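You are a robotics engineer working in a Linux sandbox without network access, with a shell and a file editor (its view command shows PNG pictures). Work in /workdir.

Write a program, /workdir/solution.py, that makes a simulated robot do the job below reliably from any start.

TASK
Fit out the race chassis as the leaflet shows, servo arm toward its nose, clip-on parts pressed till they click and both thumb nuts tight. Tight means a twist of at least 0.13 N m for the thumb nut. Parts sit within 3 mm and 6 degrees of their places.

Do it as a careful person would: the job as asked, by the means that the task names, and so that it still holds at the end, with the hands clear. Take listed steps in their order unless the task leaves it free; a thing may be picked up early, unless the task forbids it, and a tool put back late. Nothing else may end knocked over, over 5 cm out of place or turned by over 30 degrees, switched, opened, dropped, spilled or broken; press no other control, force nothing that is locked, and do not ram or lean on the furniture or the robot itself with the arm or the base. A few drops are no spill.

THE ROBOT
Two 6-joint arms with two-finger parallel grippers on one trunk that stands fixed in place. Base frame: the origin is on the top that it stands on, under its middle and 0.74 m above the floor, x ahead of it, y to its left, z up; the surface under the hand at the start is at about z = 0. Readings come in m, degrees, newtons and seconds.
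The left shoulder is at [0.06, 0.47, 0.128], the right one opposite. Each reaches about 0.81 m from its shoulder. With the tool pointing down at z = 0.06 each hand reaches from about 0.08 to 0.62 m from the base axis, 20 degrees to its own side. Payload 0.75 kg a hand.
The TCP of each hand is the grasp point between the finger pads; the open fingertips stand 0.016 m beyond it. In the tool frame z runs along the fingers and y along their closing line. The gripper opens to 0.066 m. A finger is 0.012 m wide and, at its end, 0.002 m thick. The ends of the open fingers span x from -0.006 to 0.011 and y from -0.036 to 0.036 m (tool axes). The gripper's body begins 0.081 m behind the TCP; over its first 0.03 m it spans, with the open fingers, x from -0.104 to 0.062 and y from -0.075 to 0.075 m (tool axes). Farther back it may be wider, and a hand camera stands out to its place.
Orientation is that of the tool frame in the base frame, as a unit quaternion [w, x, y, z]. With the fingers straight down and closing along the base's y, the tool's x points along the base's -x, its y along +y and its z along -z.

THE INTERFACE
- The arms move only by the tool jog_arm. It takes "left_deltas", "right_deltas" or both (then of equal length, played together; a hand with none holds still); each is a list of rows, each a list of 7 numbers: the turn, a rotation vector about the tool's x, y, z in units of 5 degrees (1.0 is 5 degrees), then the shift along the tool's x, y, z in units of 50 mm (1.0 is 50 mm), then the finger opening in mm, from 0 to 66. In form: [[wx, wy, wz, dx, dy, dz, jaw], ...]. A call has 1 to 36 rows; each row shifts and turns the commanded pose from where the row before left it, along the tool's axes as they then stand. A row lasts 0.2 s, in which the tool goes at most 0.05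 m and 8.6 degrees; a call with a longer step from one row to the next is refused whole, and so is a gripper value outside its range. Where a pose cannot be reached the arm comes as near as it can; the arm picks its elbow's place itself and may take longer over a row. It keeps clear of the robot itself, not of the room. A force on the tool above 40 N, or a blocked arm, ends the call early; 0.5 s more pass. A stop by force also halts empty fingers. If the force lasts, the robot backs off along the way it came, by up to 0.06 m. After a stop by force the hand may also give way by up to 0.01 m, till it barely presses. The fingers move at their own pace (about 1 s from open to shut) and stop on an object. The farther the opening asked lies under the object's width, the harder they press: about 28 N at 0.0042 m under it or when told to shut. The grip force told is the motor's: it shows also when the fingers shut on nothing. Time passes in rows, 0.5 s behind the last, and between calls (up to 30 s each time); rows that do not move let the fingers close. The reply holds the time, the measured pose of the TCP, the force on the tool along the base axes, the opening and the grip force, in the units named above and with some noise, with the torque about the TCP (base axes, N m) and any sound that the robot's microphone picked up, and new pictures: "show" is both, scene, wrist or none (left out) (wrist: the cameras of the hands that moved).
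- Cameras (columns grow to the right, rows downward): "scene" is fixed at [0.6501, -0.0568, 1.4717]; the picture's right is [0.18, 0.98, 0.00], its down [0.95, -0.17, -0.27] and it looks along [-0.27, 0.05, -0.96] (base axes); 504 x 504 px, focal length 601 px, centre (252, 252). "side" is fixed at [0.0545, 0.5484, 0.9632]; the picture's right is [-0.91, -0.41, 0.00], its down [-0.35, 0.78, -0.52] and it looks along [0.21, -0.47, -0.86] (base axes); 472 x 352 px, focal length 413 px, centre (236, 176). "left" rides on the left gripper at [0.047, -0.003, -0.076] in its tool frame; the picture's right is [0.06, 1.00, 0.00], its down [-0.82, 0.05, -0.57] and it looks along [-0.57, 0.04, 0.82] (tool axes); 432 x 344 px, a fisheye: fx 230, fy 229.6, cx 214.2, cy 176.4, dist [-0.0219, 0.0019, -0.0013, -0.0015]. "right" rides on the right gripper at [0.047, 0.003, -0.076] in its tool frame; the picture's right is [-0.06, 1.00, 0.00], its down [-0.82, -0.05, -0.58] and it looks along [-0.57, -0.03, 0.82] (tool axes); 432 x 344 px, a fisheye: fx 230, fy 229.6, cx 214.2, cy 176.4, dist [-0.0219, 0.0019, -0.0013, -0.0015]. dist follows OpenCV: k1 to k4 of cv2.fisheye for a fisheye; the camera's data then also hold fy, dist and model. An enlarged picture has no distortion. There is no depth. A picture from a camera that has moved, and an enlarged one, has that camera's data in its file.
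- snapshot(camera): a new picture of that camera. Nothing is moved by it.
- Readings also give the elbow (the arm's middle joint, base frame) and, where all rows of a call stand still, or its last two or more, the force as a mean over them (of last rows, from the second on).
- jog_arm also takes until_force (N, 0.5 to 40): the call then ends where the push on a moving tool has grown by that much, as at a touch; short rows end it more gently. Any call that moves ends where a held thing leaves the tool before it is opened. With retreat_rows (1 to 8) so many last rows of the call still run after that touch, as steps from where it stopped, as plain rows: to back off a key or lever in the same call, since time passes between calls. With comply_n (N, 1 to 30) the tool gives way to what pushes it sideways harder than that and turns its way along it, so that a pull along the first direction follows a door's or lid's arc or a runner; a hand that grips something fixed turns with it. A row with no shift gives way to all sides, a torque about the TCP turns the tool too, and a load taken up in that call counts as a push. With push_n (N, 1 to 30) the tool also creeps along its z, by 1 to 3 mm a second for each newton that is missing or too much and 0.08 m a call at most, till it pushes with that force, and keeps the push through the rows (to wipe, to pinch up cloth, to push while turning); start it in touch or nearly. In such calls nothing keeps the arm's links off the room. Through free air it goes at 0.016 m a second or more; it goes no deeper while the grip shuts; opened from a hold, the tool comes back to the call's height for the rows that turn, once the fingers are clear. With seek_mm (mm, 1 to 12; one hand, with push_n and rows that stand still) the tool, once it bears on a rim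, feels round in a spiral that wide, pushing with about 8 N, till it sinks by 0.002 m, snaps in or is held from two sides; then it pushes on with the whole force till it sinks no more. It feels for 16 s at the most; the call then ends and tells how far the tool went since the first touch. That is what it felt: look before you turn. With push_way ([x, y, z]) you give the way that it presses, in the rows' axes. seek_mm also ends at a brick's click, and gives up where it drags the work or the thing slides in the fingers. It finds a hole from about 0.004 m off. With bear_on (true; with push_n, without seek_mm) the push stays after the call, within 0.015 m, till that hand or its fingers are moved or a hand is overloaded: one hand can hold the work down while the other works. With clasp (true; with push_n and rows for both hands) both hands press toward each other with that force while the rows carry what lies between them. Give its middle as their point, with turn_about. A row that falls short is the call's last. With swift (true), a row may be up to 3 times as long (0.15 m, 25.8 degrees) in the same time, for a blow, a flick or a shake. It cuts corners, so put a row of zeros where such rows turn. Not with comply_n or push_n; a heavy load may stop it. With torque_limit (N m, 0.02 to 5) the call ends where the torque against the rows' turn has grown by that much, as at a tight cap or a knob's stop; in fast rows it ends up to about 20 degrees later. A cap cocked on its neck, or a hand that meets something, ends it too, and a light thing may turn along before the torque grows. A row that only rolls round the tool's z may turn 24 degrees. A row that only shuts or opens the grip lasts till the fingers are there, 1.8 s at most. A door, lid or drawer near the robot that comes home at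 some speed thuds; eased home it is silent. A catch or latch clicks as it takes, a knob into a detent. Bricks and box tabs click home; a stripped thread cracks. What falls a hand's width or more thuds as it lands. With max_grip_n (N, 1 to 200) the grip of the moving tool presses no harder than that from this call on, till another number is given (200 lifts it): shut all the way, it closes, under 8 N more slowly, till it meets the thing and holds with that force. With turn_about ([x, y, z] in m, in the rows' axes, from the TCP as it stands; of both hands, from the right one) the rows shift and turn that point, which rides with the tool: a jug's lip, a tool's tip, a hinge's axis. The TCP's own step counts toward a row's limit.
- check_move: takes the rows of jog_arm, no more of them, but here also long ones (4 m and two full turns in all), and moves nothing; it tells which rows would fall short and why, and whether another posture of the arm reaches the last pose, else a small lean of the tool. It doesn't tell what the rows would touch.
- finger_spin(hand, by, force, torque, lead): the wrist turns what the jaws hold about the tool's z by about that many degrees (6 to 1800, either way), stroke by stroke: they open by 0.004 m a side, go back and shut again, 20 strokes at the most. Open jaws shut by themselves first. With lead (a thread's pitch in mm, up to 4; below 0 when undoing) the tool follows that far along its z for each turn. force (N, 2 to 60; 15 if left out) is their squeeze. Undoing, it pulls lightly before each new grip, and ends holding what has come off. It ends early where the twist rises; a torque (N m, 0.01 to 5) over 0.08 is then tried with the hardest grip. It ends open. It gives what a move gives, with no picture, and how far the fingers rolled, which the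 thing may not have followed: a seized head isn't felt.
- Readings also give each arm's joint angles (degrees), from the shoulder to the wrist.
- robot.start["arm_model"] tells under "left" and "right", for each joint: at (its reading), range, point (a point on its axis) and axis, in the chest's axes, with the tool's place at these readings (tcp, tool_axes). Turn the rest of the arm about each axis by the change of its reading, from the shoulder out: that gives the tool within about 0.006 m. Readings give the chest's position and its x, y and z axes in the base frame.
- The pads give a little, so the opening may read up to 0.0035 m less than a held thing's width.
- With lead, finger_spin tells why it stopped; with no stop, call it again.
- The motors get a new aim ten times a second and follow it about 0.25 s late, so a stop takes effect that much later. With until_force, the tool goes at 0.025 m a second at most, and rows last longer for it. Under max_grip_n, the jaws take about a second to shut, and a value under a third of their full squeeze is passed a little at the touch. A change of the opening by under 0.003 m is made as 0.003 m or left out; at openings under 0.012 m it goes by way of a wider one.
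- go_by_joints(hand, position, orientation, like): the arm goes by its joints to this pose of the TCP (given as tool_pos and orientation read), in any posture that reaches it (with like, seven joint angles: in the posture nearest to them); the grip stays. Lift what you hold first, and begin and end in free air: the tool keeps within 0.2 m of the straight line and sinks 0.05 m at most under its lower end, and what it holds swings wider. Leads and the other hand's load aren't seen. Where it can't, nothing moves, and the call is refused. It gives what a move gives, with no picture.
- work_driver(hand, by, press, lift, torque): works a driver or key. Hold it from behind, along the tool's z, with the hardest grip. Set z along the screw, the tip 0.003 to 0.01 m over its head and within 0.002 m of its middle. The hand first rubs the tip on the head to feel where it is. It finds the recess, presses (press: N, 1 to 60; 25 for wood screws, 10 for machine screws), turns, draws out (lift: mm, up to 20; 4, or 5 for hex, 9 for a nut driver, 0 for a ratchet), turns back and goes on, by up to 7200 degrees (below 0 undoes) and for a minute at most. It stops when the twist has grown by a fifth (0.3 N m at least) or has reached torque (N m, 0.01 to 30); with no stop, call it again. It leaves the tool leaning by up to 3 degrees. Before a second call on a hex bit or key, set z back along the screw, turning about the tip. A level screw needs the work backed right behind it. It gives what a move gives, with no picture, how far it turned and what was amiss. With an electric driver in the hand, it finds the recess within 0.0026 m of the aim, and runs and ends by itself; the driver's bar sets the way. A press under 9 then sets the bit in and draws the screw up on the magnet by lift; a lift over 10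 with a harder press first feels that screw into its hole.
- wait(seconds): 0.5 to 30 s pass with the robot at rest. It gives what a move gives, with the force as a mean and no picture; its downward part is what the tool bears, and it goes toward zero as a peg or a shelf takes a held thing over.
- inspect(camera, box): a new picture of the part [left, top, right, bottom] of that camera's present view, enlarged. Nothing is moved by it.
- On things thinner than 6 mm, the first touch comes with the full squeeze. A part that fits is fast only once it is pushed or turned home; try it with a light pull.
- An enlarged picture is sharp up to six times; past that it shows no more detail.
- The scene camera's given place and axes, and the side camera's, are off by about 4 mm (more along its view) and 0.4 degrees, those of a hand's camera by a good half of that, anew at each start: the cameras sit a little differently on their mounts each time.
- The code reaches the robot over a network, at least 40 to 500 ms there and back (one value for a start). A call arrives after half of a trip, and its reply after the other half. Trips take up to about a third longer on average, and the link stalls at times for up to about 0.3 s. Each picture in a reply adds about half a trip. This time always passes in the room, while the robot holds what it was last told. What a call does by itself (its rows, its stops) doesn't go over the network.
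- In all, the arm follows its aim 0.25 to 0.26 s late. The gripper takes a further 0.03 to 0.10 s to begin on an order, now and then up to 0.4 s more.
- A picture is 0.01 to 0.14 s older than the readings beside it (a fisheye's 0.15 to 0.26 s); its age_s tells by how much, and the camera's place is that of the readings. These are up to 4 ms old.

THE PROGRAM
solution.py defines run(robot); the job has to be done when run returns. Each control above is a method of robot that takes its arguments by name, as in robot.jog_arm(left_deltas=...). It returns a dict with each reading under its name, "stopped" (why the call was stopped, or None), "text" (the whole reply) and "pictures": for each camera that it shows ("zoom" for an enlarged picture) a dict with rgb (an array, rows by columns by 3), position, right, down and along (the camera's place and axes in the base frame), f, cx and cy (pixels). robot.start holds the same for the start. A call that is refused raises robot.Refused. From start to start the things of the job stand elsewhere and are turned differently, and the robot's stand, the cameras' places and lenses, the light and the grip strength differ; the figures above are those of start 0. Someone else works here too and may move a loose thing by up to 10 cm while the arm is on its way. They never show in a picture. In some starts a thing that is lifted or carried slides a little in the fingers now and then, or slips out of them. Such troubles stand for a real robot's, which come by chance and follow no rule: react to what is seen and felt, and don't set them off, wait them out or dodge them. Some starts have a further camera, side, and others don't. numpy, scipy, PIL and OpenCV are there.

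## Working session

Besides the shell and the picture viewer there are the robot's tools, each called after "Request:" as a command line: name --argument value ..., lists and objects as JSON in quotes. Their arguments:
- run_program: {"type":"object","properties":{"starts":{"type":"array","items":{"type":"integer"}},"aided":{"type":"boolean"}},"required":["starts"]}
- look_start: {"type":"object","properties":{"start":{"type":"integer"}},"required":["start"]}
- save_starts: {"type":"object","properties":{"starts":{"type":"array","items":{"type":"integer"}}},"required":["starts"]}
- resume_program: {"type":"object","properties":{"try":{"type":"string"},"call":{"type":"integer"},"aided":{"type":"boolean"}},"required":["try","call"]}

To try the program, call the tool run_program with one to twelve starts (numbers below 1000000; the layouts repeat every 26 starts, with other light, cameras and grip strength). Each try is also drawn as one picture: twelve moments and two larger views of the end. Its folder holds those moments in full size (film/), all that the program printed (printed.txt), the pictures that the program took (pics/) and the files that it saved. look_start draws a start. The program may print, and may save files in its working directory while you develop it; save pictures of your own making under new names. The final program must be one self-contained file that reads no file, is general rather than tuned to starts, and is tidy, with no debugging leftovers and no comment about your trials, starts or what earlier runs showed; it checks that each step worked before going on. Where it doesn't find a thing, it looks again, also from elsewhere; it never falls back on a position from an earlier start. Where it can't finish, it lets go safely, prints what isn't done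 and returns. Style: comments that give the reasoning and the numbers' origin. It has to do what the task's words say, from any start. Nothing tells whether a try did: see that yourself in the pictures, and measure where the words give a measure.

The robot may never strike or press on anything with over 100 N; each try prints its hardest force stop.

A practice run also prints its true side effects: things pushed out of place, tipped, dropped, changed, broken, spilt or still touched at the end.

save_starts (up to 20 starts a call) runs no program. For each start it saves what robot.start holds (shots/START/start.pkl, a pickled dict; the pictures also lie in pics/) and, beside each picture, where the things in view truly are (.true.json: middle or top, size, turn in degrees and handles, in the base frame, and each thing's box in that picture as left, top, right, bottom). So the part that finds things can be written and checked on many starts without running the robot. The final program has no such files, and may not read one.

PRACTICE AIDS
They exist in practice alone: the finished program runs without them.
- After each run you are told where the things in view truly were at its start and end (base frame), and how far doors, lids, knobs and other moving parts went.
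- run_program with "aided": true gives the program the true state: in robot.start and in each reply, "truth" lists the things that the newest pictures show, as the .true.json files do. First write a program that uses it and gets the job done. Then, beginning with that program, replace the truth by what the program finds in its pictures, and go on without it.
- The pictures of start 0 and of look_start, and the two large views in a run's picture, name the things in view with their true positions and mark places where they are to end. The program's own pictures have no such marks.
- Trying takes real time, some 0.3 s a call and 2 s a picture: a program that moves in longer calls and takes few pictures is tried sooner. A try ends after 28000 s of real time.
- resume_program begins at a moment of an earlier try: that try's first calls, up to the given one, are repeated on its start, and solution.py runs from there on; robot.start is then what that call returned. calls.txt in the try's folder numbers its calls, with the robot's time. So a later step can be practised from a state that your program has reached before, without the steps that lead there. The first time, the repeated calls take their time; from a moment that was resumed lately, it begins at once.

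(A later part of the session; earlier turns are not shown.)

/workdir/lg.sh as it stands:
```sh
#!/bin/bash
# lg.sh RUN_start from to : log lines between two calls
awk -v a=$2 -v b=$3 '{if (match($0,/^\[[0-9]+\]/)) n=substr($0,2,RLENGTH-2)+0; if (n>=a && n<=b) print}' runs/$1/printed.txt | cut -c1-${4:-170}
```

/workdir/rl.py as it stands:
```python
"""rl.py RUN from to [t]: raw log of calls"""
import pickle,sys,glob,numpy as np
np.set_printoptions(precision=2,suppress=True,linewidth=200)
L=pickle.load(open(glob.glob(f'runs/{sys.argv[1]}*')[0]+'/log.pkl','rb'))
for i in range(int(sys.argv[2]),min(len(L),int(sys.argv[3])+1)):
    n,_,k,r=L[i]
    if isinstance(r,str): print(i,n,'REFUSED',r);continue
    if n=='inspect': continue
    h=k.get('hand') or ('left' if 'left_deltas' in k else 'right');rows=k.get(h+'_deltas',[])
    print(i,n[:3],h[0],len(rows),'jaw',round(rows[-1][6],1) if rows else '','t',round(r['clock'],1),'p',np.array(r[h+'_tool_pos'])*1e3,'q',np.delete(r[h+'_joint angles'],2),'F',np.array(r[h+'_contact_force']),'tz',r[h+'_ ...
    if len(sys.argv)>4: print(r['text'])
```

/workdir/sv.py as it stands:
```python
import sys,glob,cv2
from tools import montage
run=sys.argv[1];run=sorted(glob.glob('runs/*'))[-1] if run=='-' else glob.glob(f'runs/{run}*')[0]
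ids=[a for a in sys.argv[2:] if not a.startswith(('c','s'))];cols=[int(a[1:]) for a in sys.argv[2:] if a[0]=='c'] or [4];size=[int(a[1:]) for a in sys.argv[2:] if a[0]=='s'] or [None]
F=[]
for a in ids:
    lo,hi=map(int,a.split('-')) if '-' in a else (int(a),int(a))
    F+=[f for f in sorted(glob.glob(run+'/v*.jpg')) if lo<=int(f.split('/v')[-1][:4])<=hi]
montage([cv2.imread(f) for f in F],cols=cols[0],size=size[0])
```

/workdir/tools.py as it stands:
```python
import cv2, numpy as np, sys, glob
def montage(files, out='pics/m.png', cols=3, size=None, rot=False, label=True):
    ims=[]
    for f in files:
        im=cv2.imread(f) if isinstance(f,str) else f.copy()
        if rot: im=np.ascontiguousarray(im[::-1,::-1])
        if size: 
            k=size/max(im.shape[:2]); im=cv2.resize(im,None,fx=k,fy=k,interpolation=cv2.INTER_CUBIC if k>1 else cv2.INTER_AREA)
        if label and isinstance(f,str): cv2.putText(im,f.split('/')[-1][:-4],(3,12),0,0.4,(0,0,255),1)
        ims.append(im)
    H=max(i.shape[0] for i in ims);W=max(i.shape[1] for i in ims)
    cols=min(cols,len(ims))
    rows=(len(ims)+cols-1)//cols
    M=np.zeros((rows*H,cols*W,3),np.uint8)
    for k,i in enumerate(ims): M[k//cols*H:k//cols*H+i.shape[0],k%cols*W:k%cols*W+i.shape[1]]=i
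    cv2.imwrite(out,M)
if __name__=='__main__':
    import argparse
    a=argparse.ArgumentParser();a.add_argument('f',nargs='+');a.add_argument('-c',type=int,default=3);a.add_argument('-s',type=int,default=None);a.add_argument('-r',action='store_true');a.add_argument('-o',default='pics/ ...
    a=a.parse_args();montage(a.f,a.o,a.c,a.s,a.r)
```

View /workdir/pics/m.png

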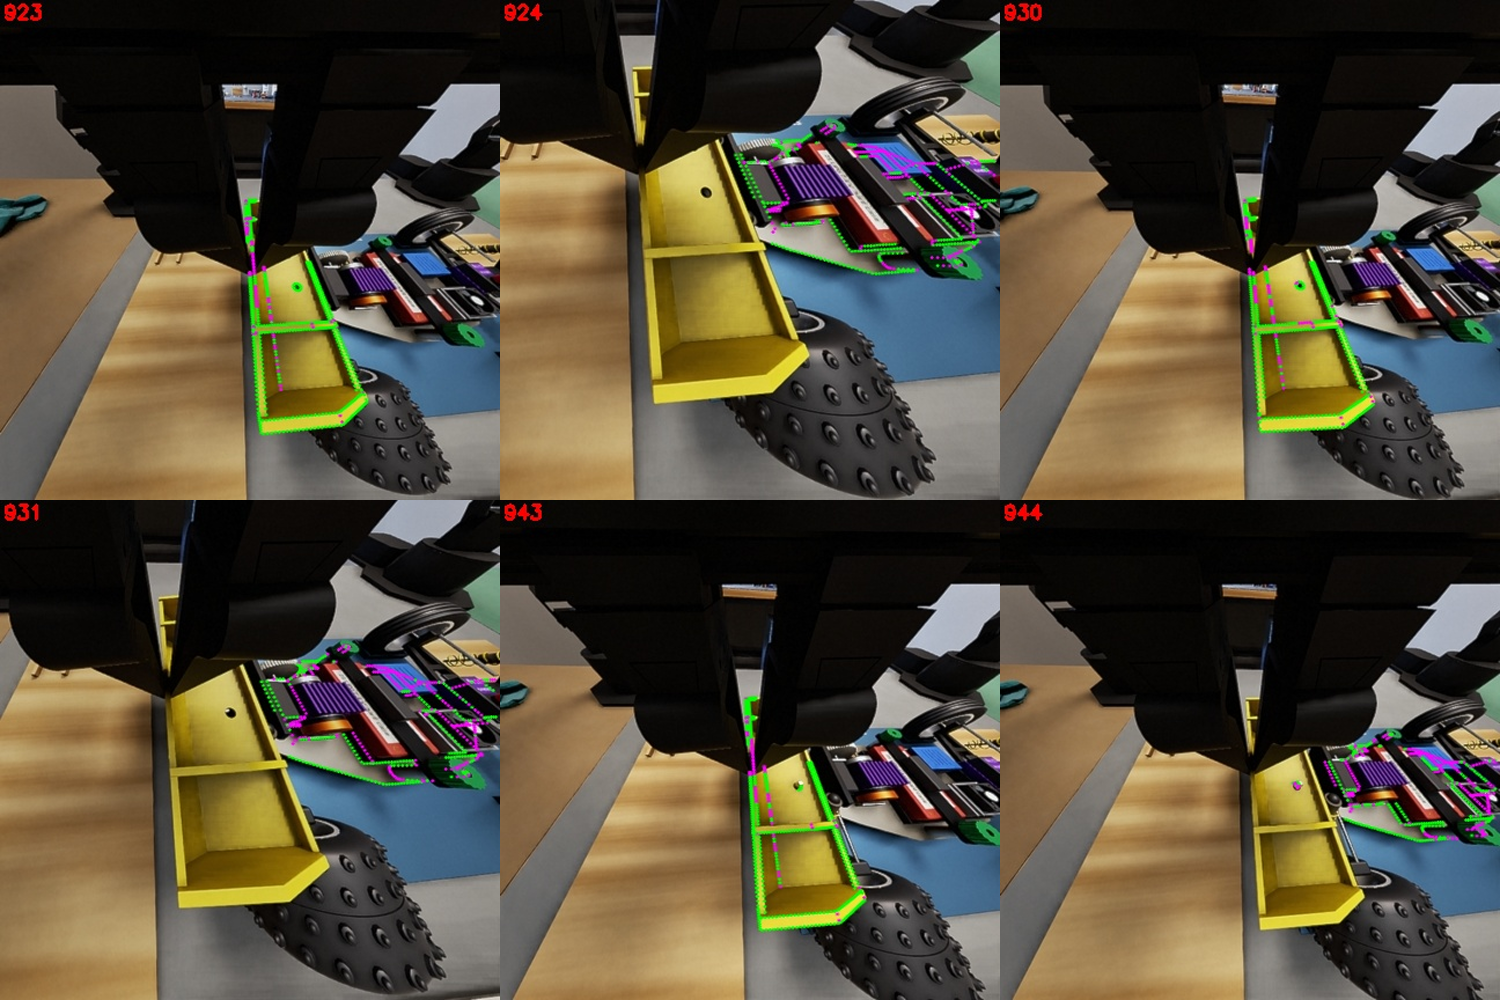

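```bash
cd /workdir && cat src/c_models.py
```

```text
# ----------------------------------------------------------------------------
# The kit. All sizes were measured in enlarged hand-camera pictures, to about 0.2 mm.
# The chassis frame has its origin on the plate, in the middle of the battery's pocket, with
# y toward the nose and z up. Each part is drawn in these axes as it sits in the leaflet.
# ----------------------------------------------------------------------------

OUTLINE = 'ends sides outline'

# The way the colour (red, green, blue) changes on leaving a face of each kind.
LEAVING = {
    'any': (0, 0, 0), 'metal': (0, 0, 0), 'dark': (1, 1, 1), 'white': (-1, -1, -1),
    'plate': (-1, 0, 0), 'red': (-1, 1, 0), 'green': (3, -4, 1), 'blue': (1, 0, -1),
    'yellow': (0, -1, 1), 'purple': (-1, 2, -1), 'orange': (-1, 0, 1), 'brass': (-1, 0, 1),
}


def pocket(x, y, height, at):
    """A frame of four walls, 3 thick, with a lead-in on the inner top edge."""
    walls = []
    for s in (1, -1):
        def section(middle, half):
            return [(middle + s * (half - inward), z) for inward, z in
                    [(0, 0), (0, height), (1.35, height), (3, height - 1.1), (3, 0)]]
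        walls.append(prism(section(at[1], y / 2), at[0] - x / 2, at[0] + x / 2, 'dark', 0, OUTLINE))
        walls.append(prism(section(at[0], x / 2), at[1] - y / 2 + 3, at[1] + y / 2 - 3, 'dark', 1,
                           'sides outline'))
    return walls


def chassis_pieces():
    half = [(23.5, -142), (47.3, -82.3), (67.85, -18.8), (67.85, 18.9), (53.9, 93.2), (19, 135)]
    pieces = [prism(half + [(-x, y) for x, y in half[::-1]], -2.5, 0, 'plate', edges='high')]
    pieces += pocket(103, 54, 8, (0, 0)) + pocket(31, 41, 6, (-29, 68))
    pieces += pocket(44, 47, 6, (29, 68)) + pocket(47, 27, 12, (0, 112))
    for s in (1, -1):
        stud, peg = (60 * s, 0), (16 * s, -175.8)
        cradle = [(6.8, 0), (12.4, 4.5), (17.3, 10.5), (22.3, 10.5), (22.3, 0)]
        pieces += [
            rod(10.7, 0, 24.6, 'any', stud),
            rod(4.85, 24.6, 38.95, 'any', stud, edges='sides'),
            rod(4.85, 38.95, 39.95, 'any', stud, edges='sides high', tip=2.8),
            rod(5.3, 58.6, 67.8, 'any', peg, edges='sides'),
            rod(5.3, 67.8, 70.1, 'any', peg, edges='sides high', tip=3.3),
            prism([(-61.85 + s * y, z) for y, z in cradle], -15, 15, 'any', axis=0),
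            prism([(s * x, z) for x, z in [(26.5, 0), (26.5, 3.6), (27.85, 11.6), (27.9, 0)]],
                  -77, -46.7, 'any', axis=1),
        ]
        # Wheels, shocks and wishbones only count as being in the way.
        pieces += [
            prism(disc(86, (152, 23), 12), 87 * s, 118 * s, 'any', 0, ''),
            prism(disc(92, (-133, 25), 12), 77 * s, 124 * s, 'any', 0, ''),
            box(66, 34, -4, 26, 'any', (53 * s, 155), edges=''),
            box(60, 34, -4, 28, 'any', (48 * s, -133), edges=''),
            Solid(ring(rect(18, 18, at=(55 * s, 167)), 5), ring(rect(16, 16, at=(29 * s, 167)), 66),
                  'any', edges=''),
            Solid(ring(rect(18, 18, at=(55 * s, -151)), 5), ring(rect(16, 16, at=(29 * s, -151)), 72),
                  'any', edges=''),
        ]
    return pieces + [
        box(47.8, 33.8, 55.6, 58.6, 'dark', (0, -180.7), 0.5),                  # the wing's plate
        box(35.7, 39.8, 0, 47.6, 'dark', (0, -119.8), 1.8),                     # gearbox
        box(33.5, 41.3, 0, 29.5, 'dark', (0, 154.8), 1.7),                      # bulkhead
        prism([(-11, 20), (11, 20), (38, 71), (-38, 71)], -143.8, -139.8, 'dark', 1),
        prism([(-10, 20), (10, 20), (39, 62.4), (-39, 62.4)], 156.1, 160.1, 'dark', 1),
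        rod(51.5, -38, -30.8, 'any', (-95.9, 27), axis=0),                      # spur gear
        box(78, 22, -3, 8, 'any', (0, 186), edges=''),                          # bumper
        box(264, 360, -26, -17, 'any', (0, 10), edges=''),                      # the jig
    ]


def controller_pieces():
    rim = [box(3, 37, 18.6, 21.4, 'metal', (17 * s, 0)) for s in (1, -1)]
    rim += [box(31, 3, 18.6, 21.4, 'metal', (0, 17 * s)) for s in (1, -1)]
    stripes = [mark(rect(28.2, 1.26, at=(0, 3.02 * k)), 18.6, 'dark') for k in range(-4, 5)]
    return [box(37, 40, 0, 7.7, 'dark', rounding=0.3),
            box(37, 40, 7.7, 18.6, 'metal', rounding=0.3)] + rim + stripes


def receiver_pieces():
    sockets = [mark(rect(3.3, 3.35, at=(5 * k, -14)), 16, 'any') for k in (-1.5, -0.5, 0.5, 1.5)]
    return [box(24, 34, 0, 16, 'green', rounding=1.2, edges=OUTLINE)] + sockets


def servo_pieces():
    return [box(40, 20, 0, 36.5, 'dark', rounding=1),
            box(40.2, 20.2, 10.2, 25.4, 'purple', edges='ends'),
            box(54.2, 18, 26.5, 28.8, 'dark', rounding=0.5),
            rod(15, 36.5, 39.2, 'any', (10, 0)),
            rod(5.9, 39.2, 42.8, 'brass', (10, 0), edges='sides low'),
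            rod(5.9, 42.8, 44, 'brass', (10, 0), edges='sides high', tip=4.5),
            mark(rect(18.2, 17.2, at=(-9.1, 0)), 36.5, 'purple')]


def fan_pieces():
    screws = [mark(disc(2.2, (12 * a, 12 * b), 8), 10.9, 'any') for a in (1, -1) for b in (1, -1)]
    return [prism(rect(30, 30, 2), 0, 10.9, 'dark'), mark(disc(27.45), 10.9, 'dark'),
            mark(disc(10), 10.8, 'white')] + screws


def cover_pieces():
    return [box(37.7, 47.7, 0, 20.6, 'blue', rounding=1), mark(rect(32.5, 42.5), 0, 'any', facing=-1)]


def servo_arm_pieces():
    lever = [(5.8, 0), (3.15, 21.85), (0, 24), (-3.15, 21.85), (-5.8, 0)]
    return [rod(16, 0, 12.2, 'red', edges='sides low'), rod(16, 12.2, 13.1, 'red', tip=14),
            prism(lever, 7.2, 11, 'red'), mark(disc(2.7, (0, 19.6), 8), 11, 'any'),
            mark(disc(4.8, sides=12), 13.2, 'metal'), mark(disc(6.4, sides=16), 0, 'dark', facing=-1)]


def motor_pieces():
    def band(low, high, colour, diameter=36, edges='ends sides'):
        return rod(diameter, low, high, colour, (0, 18), 0, edges)
    rings = [band(x - 0.5, x + 0.5, 'any', 36.1, 'ends') for x in (-15.2, -12.1, 12.1, 15.2)]
    return [band(-26.1, -19.9, 'metal'), band(-19.9, 19.5, 'dark', edges='sides'),
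            band(19.5, 26.3, 'orange'), band(-38.3, -30.9, 'brass', 13.6)] + rings


def heat_sink_pieces():
    pieces = []
    for k in range(-4, 5):
        y = k * 41.9 / 8
        if abs(k) == 4:
            pieces.append(box(28, 2.1, 0, 32, 'purple', (0, y)))
        else:
            pieces.append(box(28, 2.1, 7 + math.sqrt(20 ** 2 - y * y), 32, 'purple', (0, y), edges='high'))
    for a, b in itertools.pairwise(np.radians(np.linspace(0, 180, 11))):
        arch = [(r * math.cos(t), 7 + r * math.sin(t)) for r, t in [(18.6, a), (18.6, b), (21, b), (21, a)]]
        pieces.append(prism(arch, -14, 14, 'purple', 0, 'ends outline'))
    return pieces


def battery_pieces():
    terminals = [mark(disc(5, (43.2, 15.7 * s), 12), 24.8, 'any') for s in (1, -1)]
    return [box(96, 47, 0, 24.8, 'red', rounding=1.7, edges=OUTLINE),
            mark(rect(76.4, 39, at=(-0.4, 0)), 24.8, 'white')] + terminals


def brace_pieces():
    holes = [mark(disc(6.4, (60 * s, 0), 12), 3.4, 'any') for s in (1, -1)]
    return [prism(rect(140, 18, 4.7), 0, 3.4, 'dark', edges=OUTLINE),
            box(43.2, 13.5, 2.4, 15.2, 'dark', rounding=1, edges='high sides')] + holes


def nut_pieces():
    rib = [(8.7, -1.05, 0), (9.42, -0.45, 0), (9.42, 0.45, 0), (8.7, 1.05, 0)]
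    ribs = [apply(turn(Z * 22.5 * k), rib)[:, :2] for k in range(16)]
    rim, hole = np.concatenate(ribs), disc(5.45, sides=16)
    return ([rod(17.5, 1.9, 13, 'green', edges=''), rod(14, 0, 1.9, 'green', edges='low sides')]
            + [prism(outline, 1.9, 13, 'green', edges=OUTLINE) for outline in ribs]
            + [mark(rim, 13, 'green'), mark(rim, 1.9, 'any', facing=-1),
               mark(hole, 13, 'dark'), mark(hole, 0, 'dark', facing=-1)])


def wing_pieces():
    front, rear = 13.6, -40.6
    side = [(front, 0), (front, 12.9), (-8.7, 26.9), (rear, 26.7), (rear, 11.3), (-26.5, 0)]
    walls = [([(front, 0), (front, 2.2), (-26.5, 2.2), (-26.5, 0)], 'outline sides'),
             ([(front, 0), (front, 12), (front - 2.6, 12), (front - 2.6, 0)], 'sides'),
             ([(-26.5, 0), (-26.5, 2.2), (rear, 13.5), (rear, 11.3)], 'outline sides'),
             ([(rear, 11.3), (rear, 25), (rear + 2.6, 25), (rear + 2.6, 11.3)], 'sides')]
    pieces = [prism(section, -74, 74, 'yellow', 0, edges) for section, edges in walls]
    for s in (1, -1):
        pieces += [prism(side, 74 * s, 77 * s, 'yellow', 0), prism(side, 43 * s, 46 * s, 'yellow', 0),
                   mark(disc(6.4, (16 * s, 0), 12), 2.2, 'any')]
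    return pieces


def clamp_pieces():
    holes = [mark(disc(5.6, (16 * s, 0), 16), 0, 'dark', facing=-1) for s in (1, -1)]
    return [prism(rect(52, 16, 3), 0, 14, 'blue')] + holes


def finger_pieces(jaw):
    """The fingers in the tool frame: wedges that lean in toward their thin tips at z = 16."""
    pieces = []
    for s in (1, -1):
        def section(z, back, front, inner, outer):
            near, far = s * (jaw / 2 + inner), s * (jaw / 2 + outer)
            return ring([(back, near), (front, near), (front, far), (back, far)], z)
        tip, waist = section(16, -5.5, 4.5, 0, 1.2), section(-20, -19, 11.5, 3.5, 17.3)
        knuckle, root = section(-38, -31, 27, 5, 26), section(-81, -28, 22, 5, 28)
        pieces += [Solid(tip, waist, 'dark', edges='low sides outline'),
                   Solid(waist, knuckle, 'dark', edges=''), Solid(knuckle, root, 'dark', edges='')]
    return pieces
```

```bash
cd /workdir; python rl.py 030_start27 299 356 | cut -c1-200; python sv.py 030_start27 317 318 331 332 357 358 c3 s500
```

```text
299 jog l 3 jaw 0.0 t 700.1 p [354.9 -40.2  77.9] q [ 57.   47.5  45.1   8.8  79.6 -32.5] F [-3.9  4.   1. ] tz -0.02 w 28.8 33.2  
302 jog l 4 jaw 0.0 t 702.7 p [355.8 -40.   73.3] q [ 56.9  47.5  45.9   9.   78.6 -32.4] F [ 13.  -20.5   2. ] tz -0.02 w 28.8 33.1  
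303 jog l 3 jaw 0.0 t 704.0 p [355.1 -39.   73.5] q [ 56.9  47.2  46.4   8.9  78.4 -32.3] F [  8.4 -12.4  -0.8] tz 0.0 w 28.8 32.8  
304 jog l 3 jaw 0.0 t 705.4 p [355.6 -40.5  74.9] q [ 57.   47.6  45.5   8.9  78.9 -32.2] F [-11.9  18.8  -3.7] tz 0.07 w 28.8 33.2  
305 jog l 3 jaw 0.0 t 706.7 p [354.9 -39.5  72.7] q [ 57.   47.3  46.4   8.9  78.4 -32.2] F [  7.7 -12.1  -1.4] tz 0.04 w 28.8 32.8  
306 jog l 3 jaw 0.0 t 708.0 p [355.3 -40.6  74.6] q [ 57.   47.3  46.1   8.9  78.4 -32.3] F [-4.7  6.7 -4.9] tz 0.05 w 28.8 32.6  
307 jog l 3 jaw 0.0 t 709.3 p [355.1 -40.1  74.9] q [ 57.   47.3  46.1   8.9  78.6 -32.2] F [ 1.1 -3.1 -1.7] tz 0.04 w 28.8 32.9  
308 jog l 3 jaw 0.0 t 710.7 p [354.4 -39.1  75. ] q [ 57.   47.3  46.1   8.9  78.9 -32.7] F [-5.3  6.6 -3.1] tz 0.05 w 28.8 33.1  
309 jog l 3 jaw 0.0 t 712.0 p [354.  -39.5  75. ] q [ 57.   47.3  46.    9.1  78.9 -32.4] F [-3.7  5.8  0. ] tz 0.05 w 28.8 33.0  
310 jog l 3 jaw 0.0 t 713.5 p [355.1 -38.7  72.6] q [ 57.   47.3  46.4   8.7  78.6 -32.1] F [  7.4 -13.5   2.2] tz -0.05 w 28.8 33.1  
311 jog l 4 jaw 0.0 t 715.0 p [354.9 -38.7  71. ] q [ 57.   47.1  47.1   8.8  77.8 -32.4] F [ 1.8 -3.   6.7] tz -0.06 w 28.8 32.7  
312 jog l 4 jaw 0.0 t 716.5 p [354.9 -38.6  70.9] q [ 57.   47.2  46.9   8.8  78.1 -32.4] F [ 4.2 -7.5 11.1] tz -0.04 w 28.8 32.3  
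313 jog l 5 jaw 0.0 t 718.2 p [354.8 -38.5  70.7] q [ 57.1  47.1  47.2   8.5  77.8 -32.6] F [-7.2  7.3  7.3] tz 0.13 w 28.8 32.7  
314 jog l 6 jaw 0.0 t 720.2 p [354.6 -38.5  70.5] q [ 57.1  46.9  47.5   8.5  77.5 -32.5] F [  5.6 -12.4  19.7] tz 0.04 w 28.8 32.6  
315 jog l 7 jaw 0.0 t 722.3 p [354.4 -38.8  70.4] q [ 57.2  46.9  47.6   8.1  77.5 -32.5] F [  8.7 -18.7  23.1] tz 0.09 w 28.8 33.3  
316 jog l 2 jaw 0.0 t 723.4 p [354.5 -38.9  70.8] q [ 57.2  46.7  47.9   8.2  77.2 -32.7] F [ 10.3 -17.8   5.7] tz -0.05 w 28.8 32.7  
319 jog l 4 jaw 0.0 t 726.0 p [354.2 -37.2  78.3] q [ 57.2  46.1  47.5   8.1  78.2 -32.8] F [ 4.8 -8.6 -2.6] tz 0.0 w 28.8 33.3  
322 jog l 3 jaw 0.0 t 728.4 p [353.9 -37.7  76.7] q [ 57.2  47.   46.1   8.1  79.4 -32.1] F [-11.2  19.   -3.2] tz 0.05 w 28.8 32.4  
323 jog l 3 jaw 0.0 t 729.7 p [353.7 -37.7  75.8] q [ 57.1  47.6  45.3   8.4  80.1 -32.4] F [-13.1  18.3  -3.8] tz 0.05 w 28.8 33.2  
324 jog l 3 jaw 0.0 t 731.0 p [354.3 -38.3  76.3] q [ 57.1  47.9  44.5   8.3  80.6 -32.2] F [-12.8  18.9  -2.4] tz 0.09 w 28.8 33.3  
325 jog l 3 jaw 0.0 t 732.3 p [354.4 -38.   74.1] q [ 57.1  47.7  45.2   8.3  80.  -31.9] F [ 4.9 -5.9 -3.5] tz 0.07 w 28.8 33.2  
326 jog l 3 jaw 0.0 t 733.8 p [355.6 -39.8  82.3] q [ 57.2  47.7  43.8   8.   80.8 -31.9] F [ 2.9 -4.6 -2.8] tz 0.01 w 28.8 32.8  
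327 jog l 3 jaw 0.0 t 735.1 p [354.7 -39.3  79.7] q [ 57.2  47.7  44.3   8.2  80.6 -32.6] F [-0.1 -1.9  0.1] tz 0.04 w 28.8 33.1  
328 jog l 3 jaw 0.0 t 736.5 p [354.9 -39.3  79.5] q [ 57.2  47.7  44.3   8.2  80.5 -31.8] F [ 1.4 -2.1  0.3] tz 0.01 w 28.8 33.4  
329 jog l 3 jaw 0.0 t 737.8 p [354.1 -38.   73.2] q [ 57.2  47.7  45.5   8.3  79.7 -32.4] F [-0.6  0.2 -2.1] tz 0.03 w 28.8 33.5  
330 jog l 3 jaw 0.0 t 739.0 p [355.  -39.4  78.6] q [ 57.2  47.6  44.6   8.3  80.3 -32.4] F [-6.2  9.5 -3.8] tz 0.05 w 28.8 33.4  
333 jog l 4 jaw 0.0 t 741.5 p [354.  -39.3  73.5] q [ 57.3  48.2  44.5   8.2  80.3 -32. ] F [0.  1.8 2.7] tz 0.0 w 28.8 32.9  
334 jog l 3 jaw 0.0 t 742.8 p [354.3 -38.7  72.9] q [ 57.2  47.8  45.4   8.3  79.7 -32.3] F [ 1.3 -4.3 -3. ] tz 0.08 w 28.8 32.5  
335 jog l 4 jaw 0.0 t 744.3 p [354.8 -39.2  70.6] q [ 57.2  47.8  45.8   8.3  79.  -32.4] F [ 6.5 -8.4 11.1] tz -0.01 w 28.8 32.6  
336 jog l 4 jaw 0.0 t 745.8 p [354.7 -39.1  70.4] q [ 57.3  47.8  45.8   7.9  79.  -32.3] F [-1.5  1.5  9.4] tz 0.05 w 28.8 33.0  
337 jog l 5 jaw 0.0 t 747.5 p [354.8 -38.9  70.3] q [ 57.3  47.8  45.8   7.9  79.  -32.4] F [ 10.2 -17.9  19.5] tz 0.01 w 28.8 33.3  
338 jog l 6 jaw 0.0 t 749.5 p [354.5 -38.5  70.1] q [ 57.3  47.5  46.4   7.9  78.5 -32.4] F [  8.5 -18.1  19.2] tz 0.09 w 28.8 32.6  
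339 jog l 7 jaw 0.0 t 751.6 p [354.1 -38.5  69.7] q [ 57.5  47.4  46.6   7.4  78.4 -32.2] F [  8.8 -17.9  22.5] tz -0.02 w 29.0 33.6 snap 
340 jog l 3 jaw 0.0 t 752.9 p [354.  -38.7  71.1] q [ 57.5  47.3  46.6   7.5  78.4 -32.2] F [-8.6 13.6 -4.8] tz 0.04 w 28.8 32.5 pop 
341 jog l 3 jaw 36.0 t 754.4 p [354.2 -38.9  71.6] q [ 57.5  47.3  46.5   7.5  78.5 -32.2] F [-6.   9.  -3.4] tz 0.0 w 35.9 0.1  
342 jog l 7 jaw 36.0 t 756.6 p [353.8 -37.5 101.2] q [ 57.5  46.5  42.4   7.3  83.3 -31.7] F [ 5.3 -8.5 -2. ] tz -0.01 w 35.9 0.0  
343 jog l 5 jaw 36.0 t 758.3 p [352.9 -36.5 168.9] q [ 57.4  40.7  40.7   7.5  85.  -31.4] F [ 1.5 -2.6 -4.7] tz 0.03 w 35.9 0.1  
344 jog l 7 jaw 0.0 t 760.4 p [353.6 -40.2 171.7] q [ 59.   42.9  35.9   3.2  87.8 -29.3] F [-11.7  20.8  -8.3] tz 0.03 w 0.0 25.6  
345 jog l 10 jaw 0.0 t 763.1 p [353.8 -41.4  81.9] q [ 59.1  50.8  37.5   3.1  86.  -29.3] F [-1.6  2.1  0.4] tz 0.03 w 0.0 25.7  
346 jog l 3 jaw 0.0 t 764.4 p [352.2 -39.6  79.8] q [ 59.1  50.8  37.8   3.1  86.4 -29. ] F [-9.4 12.8 -2. ] tz 0.04 w 0.0 26.1  
347 jog l 3 jaw 0.0 t 765.8 p [353.4 -42.2  81.7] q [ 59.1  50.8  37.5   3.2  85.9 -29.2] F [-7.3 13.  -4.3] tz 0.07 w 0.0 26.0  
348 jog l 3 jaw 0.0 t 767.0 p [353.  -40.6  81.6] q [ 59.1  50.8  37.4   3.1  86.4 -29.2] F [-0.7  0.  -0.8] tz 0.04 w 0.0 25.6  
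349 jog l 6 jaw 0.0 t 769.0 p [352.8 -39.7  77.3] q [ 59.1  50.1  39.8   3.1  84.6 -29.2] F [  7.2 -12.7   9.7] tz -0.01 w 0.0 25.5  
350 jog l 6 jaw 0.0 t 771.0 p [352.5 -39.3  77.2] q [ 59.1  50.2  39.6   3.1  84.9 -29.4] F [-6.4 11.   4.6] tz 0.03 w 0.0 25.3  
351 jog l 8 jaw 0.0 t 773.3 p [352.8 -40.   77. ] q [ 59.1  50.1  39.8   3.1  84.5 -29.4] F [  7.9 -15.1  19.3] tz -0.03 w 0.0 25.8  
352 jog l 9 jaw 0.0 t 775.8 p [352.4 -39.2  76.9] q [ 59.1  50.2  39.5   3.1  85.  -29.4] F [ 10.7 -18.9  22.5] tz -0.05 w 0.0 26.0  
353 jog l 10 jaw 0.0 t 778.5 p [351.7 -38.5  77.2] q [ 59.1  49.4  41.    3.1  84.  -29.4] F [-4.2  5.2 15.5] tz 0.0 w 0.0 25.2  
354 jog l 2 jaw 0.0 t 779.8 p [351.4 -37.7  78.7] q [ 59.1  49.4  40.7   3.2  84.5 -29.4] F [-8.3 13.6 -5.1] tz 0.04 w 0.0 25.9  
355 jog l 7 jaw 0.0 t 781.9 p [351.6 -37.7 109.5] q [ 59.   47.3  39.    3.4  86.5 -29.4] F [-2.4  4.3 -6.7] tz 0.02 w 0.0 25.8  
356 jog l 3 jaw 40.0 t 783.8 p [352.1 -38.4 112. ] q [ 59.   47.   39.    3.3  86.3 -29.7] F [ 1.3 -1.4 -3.4] tz 0.03 w 40.0 0.1  
```

View /workdir/pics/m.png

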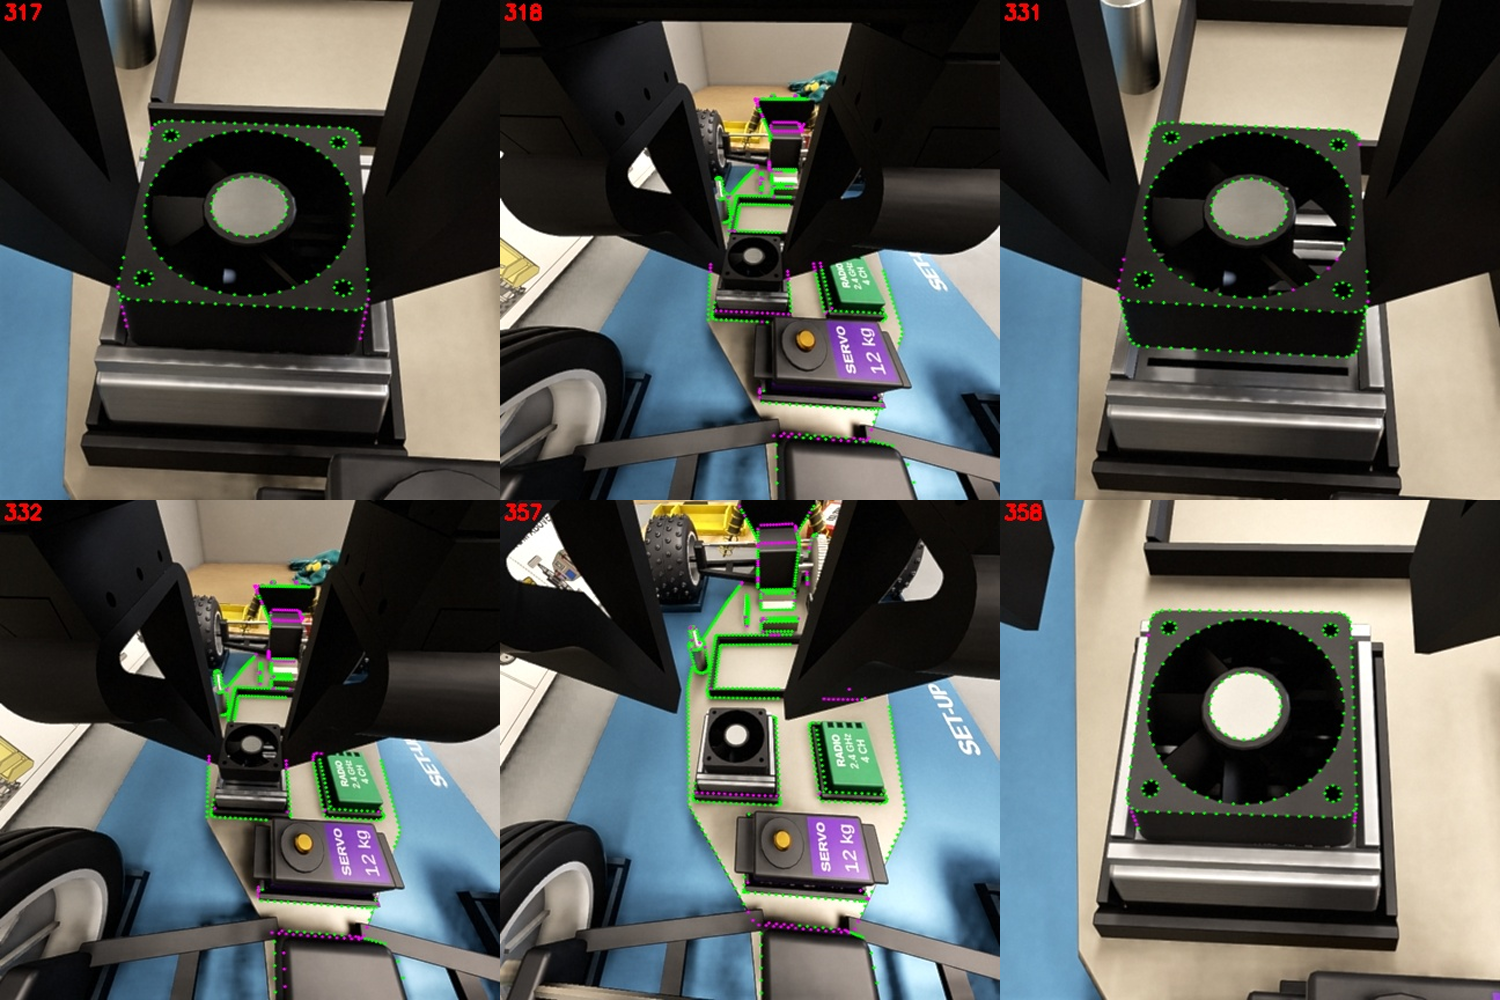

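```bash
cd /workdir && for s in 27 28 30 31 36 37; do echo == $s; awk '/ plan /{name=$3" "$4; lean=$0; sub(/.*lean/,"lean",lean); sub(/ pad.*/,"",lean)} /pressed|top press/{ if (name ~ /fan|cover|servo arm|heat|clamp/) print name, lean, $0}' runs/030_start$s/printed.txt | sed -E 's/\[ ?-?[0-9.]+ +-?[0-9.]+ +-?[0-9.]+ +(-?[0-9.]+ +-?[0-9.]+ +-?[0-9.]+ *)\]/[\1]/' | awk '{k=$1$2; if ($0 ~ /snap/ || $0 ~ /top/) {print prev; print} else prev=$0}' | cut -c1-130 | uniq; done
```

```text
== 27
fan left lean -10.0 [338] pressed 14 [0.16  1.07  1.19] [  8.5 -18.1  19.2] []
fan left lean -10.0 [339] pressed 18 [-0.09  1.15  0.86] [  8.8 -17.9  22.5] ['snap']
fan left lean -10.0 [338] pressed 14 [0.16  1.07  1.19] [  8.5 -18.1  19.2] []
fan left lean -10.0 [349] top press 6 [-0.08  1.34  3.57] ['snap', 'pop']
fan left lean -10.0 [338] pressed 14 [0.16  1.07  1.19] [  8.5 -18.1  19.2] []
fan left lean -10.0 [350] top press 12 [-0.39  1.77  3.46] ['snap', 'pop']
fan left lean -10.0 [338] pressed 14 [0.16  1.07  1.19] [  8.5 -18.1  19.2] []
fan left lean -10.0 [351] top press 17 [-0.08  1.    3.27] ['snap', 'pop']
fan left lean -10.0 [338] pressed 14 [0.16  1.07  1.19] [  8.5 -18.1  19.2] []
fan left lean -10.0 [352] top press 21 [-0.49  1.91  3.17] ['snap', 'pop']
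fan left lean -10.0 [338] pressed 14 [0.16  1.07  1.19] [  8.5 -18.1  19.2] []
fan left lean -10.0 [353] top press 25 [-1.17  2.56  3.47] ['snap', 'pop']
cover left lean -5.0 [400] pressed 10 [0.19 -0.29 -0.49] [ 3.4 -5.6 15.9] []
cover left lean -5.0 [401] pressed 14 [-0.05 -0.27 -1.56] [  7.9 -18.1  20.7] ['snap']
servo arm lean 0.0 [447] pressed 14 [-0.25  1.06 -2.49] [  7.5 -10.8  19. ] []
servo arm lean 0.0 [459] top press 6 [1.13  0.55  2.14] []
servo arm lean 0.0 [447] pressed 14 [-0.25  1.06 -2.49] [  7.5 -10.8  19. ] []
servo arm lean 0.0 [460] top press 12 [0.64  0.9   1.15] ['snap']
heat sink lean 0.0 [550] pressed 6 [0.16 -0.57  1.11] [-0.8 -0.4 10.9] []
heat sink lean 0.0 [551] pressed 10 [0.19 -0.47  0.12] [ 4.   4.3 18.5] ['snap']
clamp right lean -5.0 [1235] pressed 6 [0.25 0.16 1.48] [-0.1 -0.3 14.6] []
clamp right lean -5.0 [1236] pressed 10 [-0.05 -0.34  0.37] [ 4.1  1.5 18.6] ['snap']
== 28
fan left lean 0.0 [397] pressed 2 [0.2  -0.22  2.01] [ 2.1 -1.6  9.7] []
fan left lean 0.0 [398] pressed 6 [0.04  0.1   0.7 ] [ 5.6 -5.9 16. ] ['snap']
cover left lean 0.0 [432] pressed 10 [0.28  0.09  1.18] [ 0.3  2.3 16.1] []
cover left lean 0.0 [433] pressed 14 [0.05  0.53  0.39] [ 2.7 -4.3 20.7] ['snap']
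servo arm lean 0.0 [580] pressed 10 [-0.31  1.18  0.78] [-2.4  3.  15.1] []
servo arm lean 0.0 [581] pressed 14 [0.03  0.68 -0.23] [ 6.  -5.7 21. ] ['snap']
heat sink lean 0.0 [655] pressed 10 [0.12  0.12  1.11] [ 3.4  5.  17.1] []
heat sink lean 0.0 [656] pressed 14 [0.    0.3   0.62] [ 3.4  6.5 16.7] ['snap']
clamp right lean -5.0 [1125] pressed 2 [0.16  0.17  1.75] [ 2.9  2.8 13.6] []
clamp right lean -5.0 [1126] pressed 6 [0.17 -0.1   0.56] [ 2.9  3.6 16. ] ['snap']
== 30
fan left lean 0.0 [279] pressed 6 [0.2  -0.44  1.1 ] [ 3.8 -4.8 15.4] []
fan left lean 0.0 [280] pressed 10 [0.1  -0.14  0.2 ] [ 4.7 -8.1 20.5] ['snap']
cover left lean 0.0 [317] pressed 6 [-0.35  0.28  1.14] [-1.6  0.5 10.8] []
cover left lean 0.0 [318] pressed 10 [-0.05 -0.03 -0.05] [ 0.5 -3.2 15. ] ['snap']
servo arm lean 0.0 [351] pressed 10 [-0.35  1.44  1.26] [-0.7  3.  14.2] []
servo arm lean 0.0 [361] top press 6 [-0.02  0.73  1.38] ['snap']
heat sink lean 0.0 [461] pressed 10 [0.04 -0.08  0.78] [ 1.   1.3 16.3] []
heat sink lean 0.0 [462] pressed 14 [-0.07 -0.37 -0.21] [ 6.4  8.  23.5] ['snap']
clamp right lean -5.0 [933] pressed 2 [0.45  0.06  1.32] [ 4.6  5.2 16.1] []
clamp right lean -5.0 [934] pressed 6 [-0.05 -0.23  0.61] [ 2.7  3.9 19.8] ['snap']
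== 31
fan left lean 0.0 [305] pressed 6 [0.04  0.04  0.71] [ 1.3  0.2 14. ] []
fan left lean 0.0 [306] pressed 10 [-0.47  0.4  -0.18] [ 9.3 -8.3 18.8] ['snap']
cover left lean 0.0 [345] pressed 14 [-0.22  0.3   0.73] [ 2.7 -2.6 19. ] []
cover left lean 0.0 [356] top press 6 [-0.39 -0.43  0.52] []
cover left lean 0.0 [345] pressed 14 [-0.22  0.3   0.73] [ 2.7 -2.6 19. ] []
cover left lean 0.0 [357] top press 12 [-0.35 -0.43  0.22] []
cover left lean 0.0 [345] pressed 14 [-0.22  0.3   0.73] [ 2.7 -2.6 19. ] []
cover left lean 0.0 [358] top press 17 [-0.87 -0.4  -0.88] ['snap']
servo arm lean 0.0 [458] pressed 14 [-0.88  0.19  0.11] [ 0.7 -1.3 16.3] []
servo arm lean 0.0 [468] top press 6 [-1.14 -0.62  0.59] []
servo arm lean 0.0 [458] pressed 14 [-0.88  0.19  0.11] [ 0.7 -1.3 16.3] []
servo arm lean 0.0 [469] top press 12 [-1.33 -0.21 -0.51] ['snap']
heat sink lean 0.0 [547] pressed 6 [0.13  0.52  1.05] [-1.7  0.  14.7] []
heat sink lean 0.0 [548] pressed 10 [-0.07  0.14  0.15] [-6.5 -7.5 11.7] ['snap']
== 36
fan left lean 0.0 [284] pressed 2 [0.09 -0.25  1.91] [-1.7  2.   9.1] []
fan left lean 0.0 [285] pressed 6 [0.1   0.14  0.72] [ 5.9 -6.8 16. ] ['snap']
cover left lean 0.0 [312] pressed 6 [0.28 -0.12  1.64] [-0.7 -0.3 15. ] []
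cover left lean 0.0 [313] pressed 10 [0.19  0.48  0.84] [ 0.1 -2.6 17. ] ['snap']
servo arm lean 0.0 [348] pressed 6 [0.03 -0.69  0.94] [ 3.4 -5.3 16.9] []
servo arm lean 0.0 [349] pressed 10 [-0.45 -0.31  0.25] [ 4.8 -6.5 22.4] ['snap']
clamp right lean -5.0 [922] pressed 2 [0.14 -0.17  2.17] [ 3.2  4.  13.7] []
clamp right lean -5.0 [923] pressed 6 [-0.18 -0.05  1.27] [ 0.2  0.8 15.4] ['snap']
== 37
fan left lean 0.0 [359] pressed 10 [-0.18  0.34  0.33] [ 4.7 -4.2 17.2] []
fan left lean 0.0 [360] pressed 14 [-0.38  0.44 -0.77] [ 2.4 -3.5 17.8] ['snap']
cover left lean 0.0 [396] pressed 10 [0.65  0.02  0.48] [ 5.9 -8.  19.2] []
cover left lean 0.0 [397] pressed 14 [-0.03  0.29 -0.34] [ 0.5 -3.6 15.5] ['snap']
servo arm lean 0.0 [445] pressed 10 [0.78 -0.03  0.1 ] [ 3.6 -3.2 16.5] []
servo arm lean 0.0 [446] pressed 14 [0.23  0.08 -0.75] [-1.7  0.1 13.4] ['snap']
heat sink lean 0.0 [518] pressed 10 [-0.26  0.53  1.35] [ 2.8  4.5 16.9] []
heat sink lean 0.0 [519] pressed 14 [0.13  0.45  0.23] [ 8.7 13.  22.3] ['snap']
```

```bash
cd /workdir && grep -B4 -A3 "fell behind" runs/030_start28/printed.txt | cut -c1-170; ./lg.sh 030_start28 440 560 | grep -E "plan|set down|identify|way|width"; echo; grep -B6 -A8 "motor: the fingers" runs/030_start30/printed.txt | cut -c1-170; echo; grep -B6 -A8 "nut: the fingers" runs/030_start31/printed.txt | cut -c1-170; for s in 27 28 30 31 36 37; do echo == $s; grep -c SLID runs/030_start$s/printed.txt; done
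```

```text
[132]    way 0.75 False 0.77 1.18
[132] spot red [ 232.44 -273.67   15.  ] 2895 True 0.51
[136] identify ['battery'] battery 0.84 [ 244.23 -268.41   15.88] 0.76
[136]    way 0.84 False 0.77 -1.54
the arm fell behind; trying again
[142] overview left 0.73 [320.8  -12.35  28.43]
[144] cal left 0.7
[146] cal left 0.8
[450] width 12.3 13.1 30.0
[460] set down [ 0.04  0.31 -0.1  -1.42  0.22 -1.09]
[463] plan servo arm left stage 20 10.99 lean 60.0 pad [-1.8  7.6  9. ] w 31.5 ground 0.0 tilts 29.78 40.57
[471] identify ['servo arm'] servo arm 0.8 [143.75 200.93   5.32] 89.26
[471]    way 0.8 False 89.23 38.51
[471] plan servo arm left stage 20 10.64 lean 60.0 pad [-1.8  7.6  9. ] w 31.5 ground -1.14 tilts 29.23 40.57
[483] width 30.6 31.5 6.1
[498] identify ['servo arm'] servo arm 0.76 [163.33 332.67   6.19] 90.16
[498]    way 0.76 False 90.16 -11.89
[498] plan servo arm left stage 90 16.9 lean 105.0 pad [0.   0.   6.55] w 13.1 ground -0.19 tilts 3.06 3.06
[508] width 12.3 13.1 30.2
[516] set down [ 0.1   0.18 -0.31 -0.18  0.66 -1.34]
[519] plan servo arm left stage 20 10.88 lean -60.0 pad [1.8 7.6 9. ] w 31.5 ground 0.0 tilts 30.16 40.57
[528] identify ['servo arm'] servo arm 0.8 [131.43 100.19   4.91] 90.1
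[528]    way 0.8 False 90.09 100.5
[528] plan servo arm left stage 20 11.05 lean -60.0 pad [1.8 7.6 9. ] w 31.5 ground -1.4 tilts 30.09 40.57
[537] width 30.6 31.5 7.9
[545] set down [ 0.   -0.05 -0.12  0.19 -0.32 -1.01]
[548] plan servo arm left seat 0.14 lean 0.0 pad [0.  0.  6.5] w 16.0 ground 0.0 tilts 0.0 0.21
[556] identify ['servo arm'] servo arm 0.83 [127.12 101.94   5.63] 0.34
[556]    way 0.83 False 0.35 151.2
[556] plan servo arm left seat 0.16 lean 0.0 pad [0.  0.  6.5] w 16.0 ground -0.96 tilts 0.35 0.21

[365] chassis 0.68 779 [-0.06  0.   -0.    0.01  0.32 -0.09]
[366] sits 0.73 0.13 0.49 0.94
[366] plan motor right seat 1.66 lean 0.0 pad [ 0.   0.  17.5] w 36.0 ground -1.07 tilts 13.51 0.26
[371] hover 0.79 [-0.12 -0.68  0.27  0.72  1.06 -0.86]
[376] at grasp [-0.21 -0.03  0.04  0.67 -0.45 -0.05]
[378] width 40.0 36.0 24.9
motor: the fingers missed it; trying again
[384] spot grey [ 244.2  -372.28   15.  ] 3109 True 0.34
[388] identify ['motor'] motor 0.71 [ 237.21 -369.83   22.59] 1.93
[388]    way 0.71 False 2.11 -0.6
[388] plan motor right seat 1.62 lean 0.0 pad [ 0.   0.  17.5] w 36.0 ground -1.67 tilts 2.11 0.26
[392] hover 0.77 [-0.19 -1.38 -0.12 -0.82 -1.03  0.23]
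[397] at grasp [-0.03 -0.17  0.02 -0.04  0.39 -0.13]
[399] width 35.3 36.0 25.4
[401] in hand 0.78 [ 0.37 -0.34  0.3  -0.18  0.35 -0.33]  35.3

[941] stroke None [ 0.41  0.54 -0.3 ] 17.8 0.04
[945] nut 0.53 [-0.03 -0.04 -4.27 -0.61  1.97  2.2 ]
[951] stroke None [ 0.67  0.62 -0.2 ] 17.8 0.01
[955] nut 0.54 [-0.   -0.05  2.98 -0.58  2.07  1.47]
[960] stroke 158.05 [-0.09  0.35 -0.19] 17.5 -0.11
[966] nut 0.52 [ 0.01 -0.1   0.77 -0.54  2.09  1.26]
nut: the fingers missed it; trying again
[984] chassis 0.66 270 [-0.05 -0.07  0.17 -0.64  1.9   0.21]
[985] nut 0.55 [-0.   -0.03  0.71  0.25  0.    1.4 ]
[991] stroke 8.66 [ 0.22 -0.88  0.21] 17.5 -0.13
[997] nut 0.57 [ 0.   -0.02 -1.28  0.22  0.19  1.15]
[1005] stroke 14.25 [-0.42 -1.61 -0.59] 17.3 -0.15
[1011] plan wing right seat 0.08 lean 0.0 pad [  0.  -39.3  18. ] w 2.6 ground -0.31 tilts 6.11 0.25
[1016] hover 0.66 [-0.61 -1.75 -0.13  0.61 -0.95  0.1 ]
[1025] at grasp [ 0.04  0.02  0.22  0.45  0.02 -0.7 ]
== 27
5
== 28
1
== 30
3
== 31
2
== 36
2
== 37
7
```

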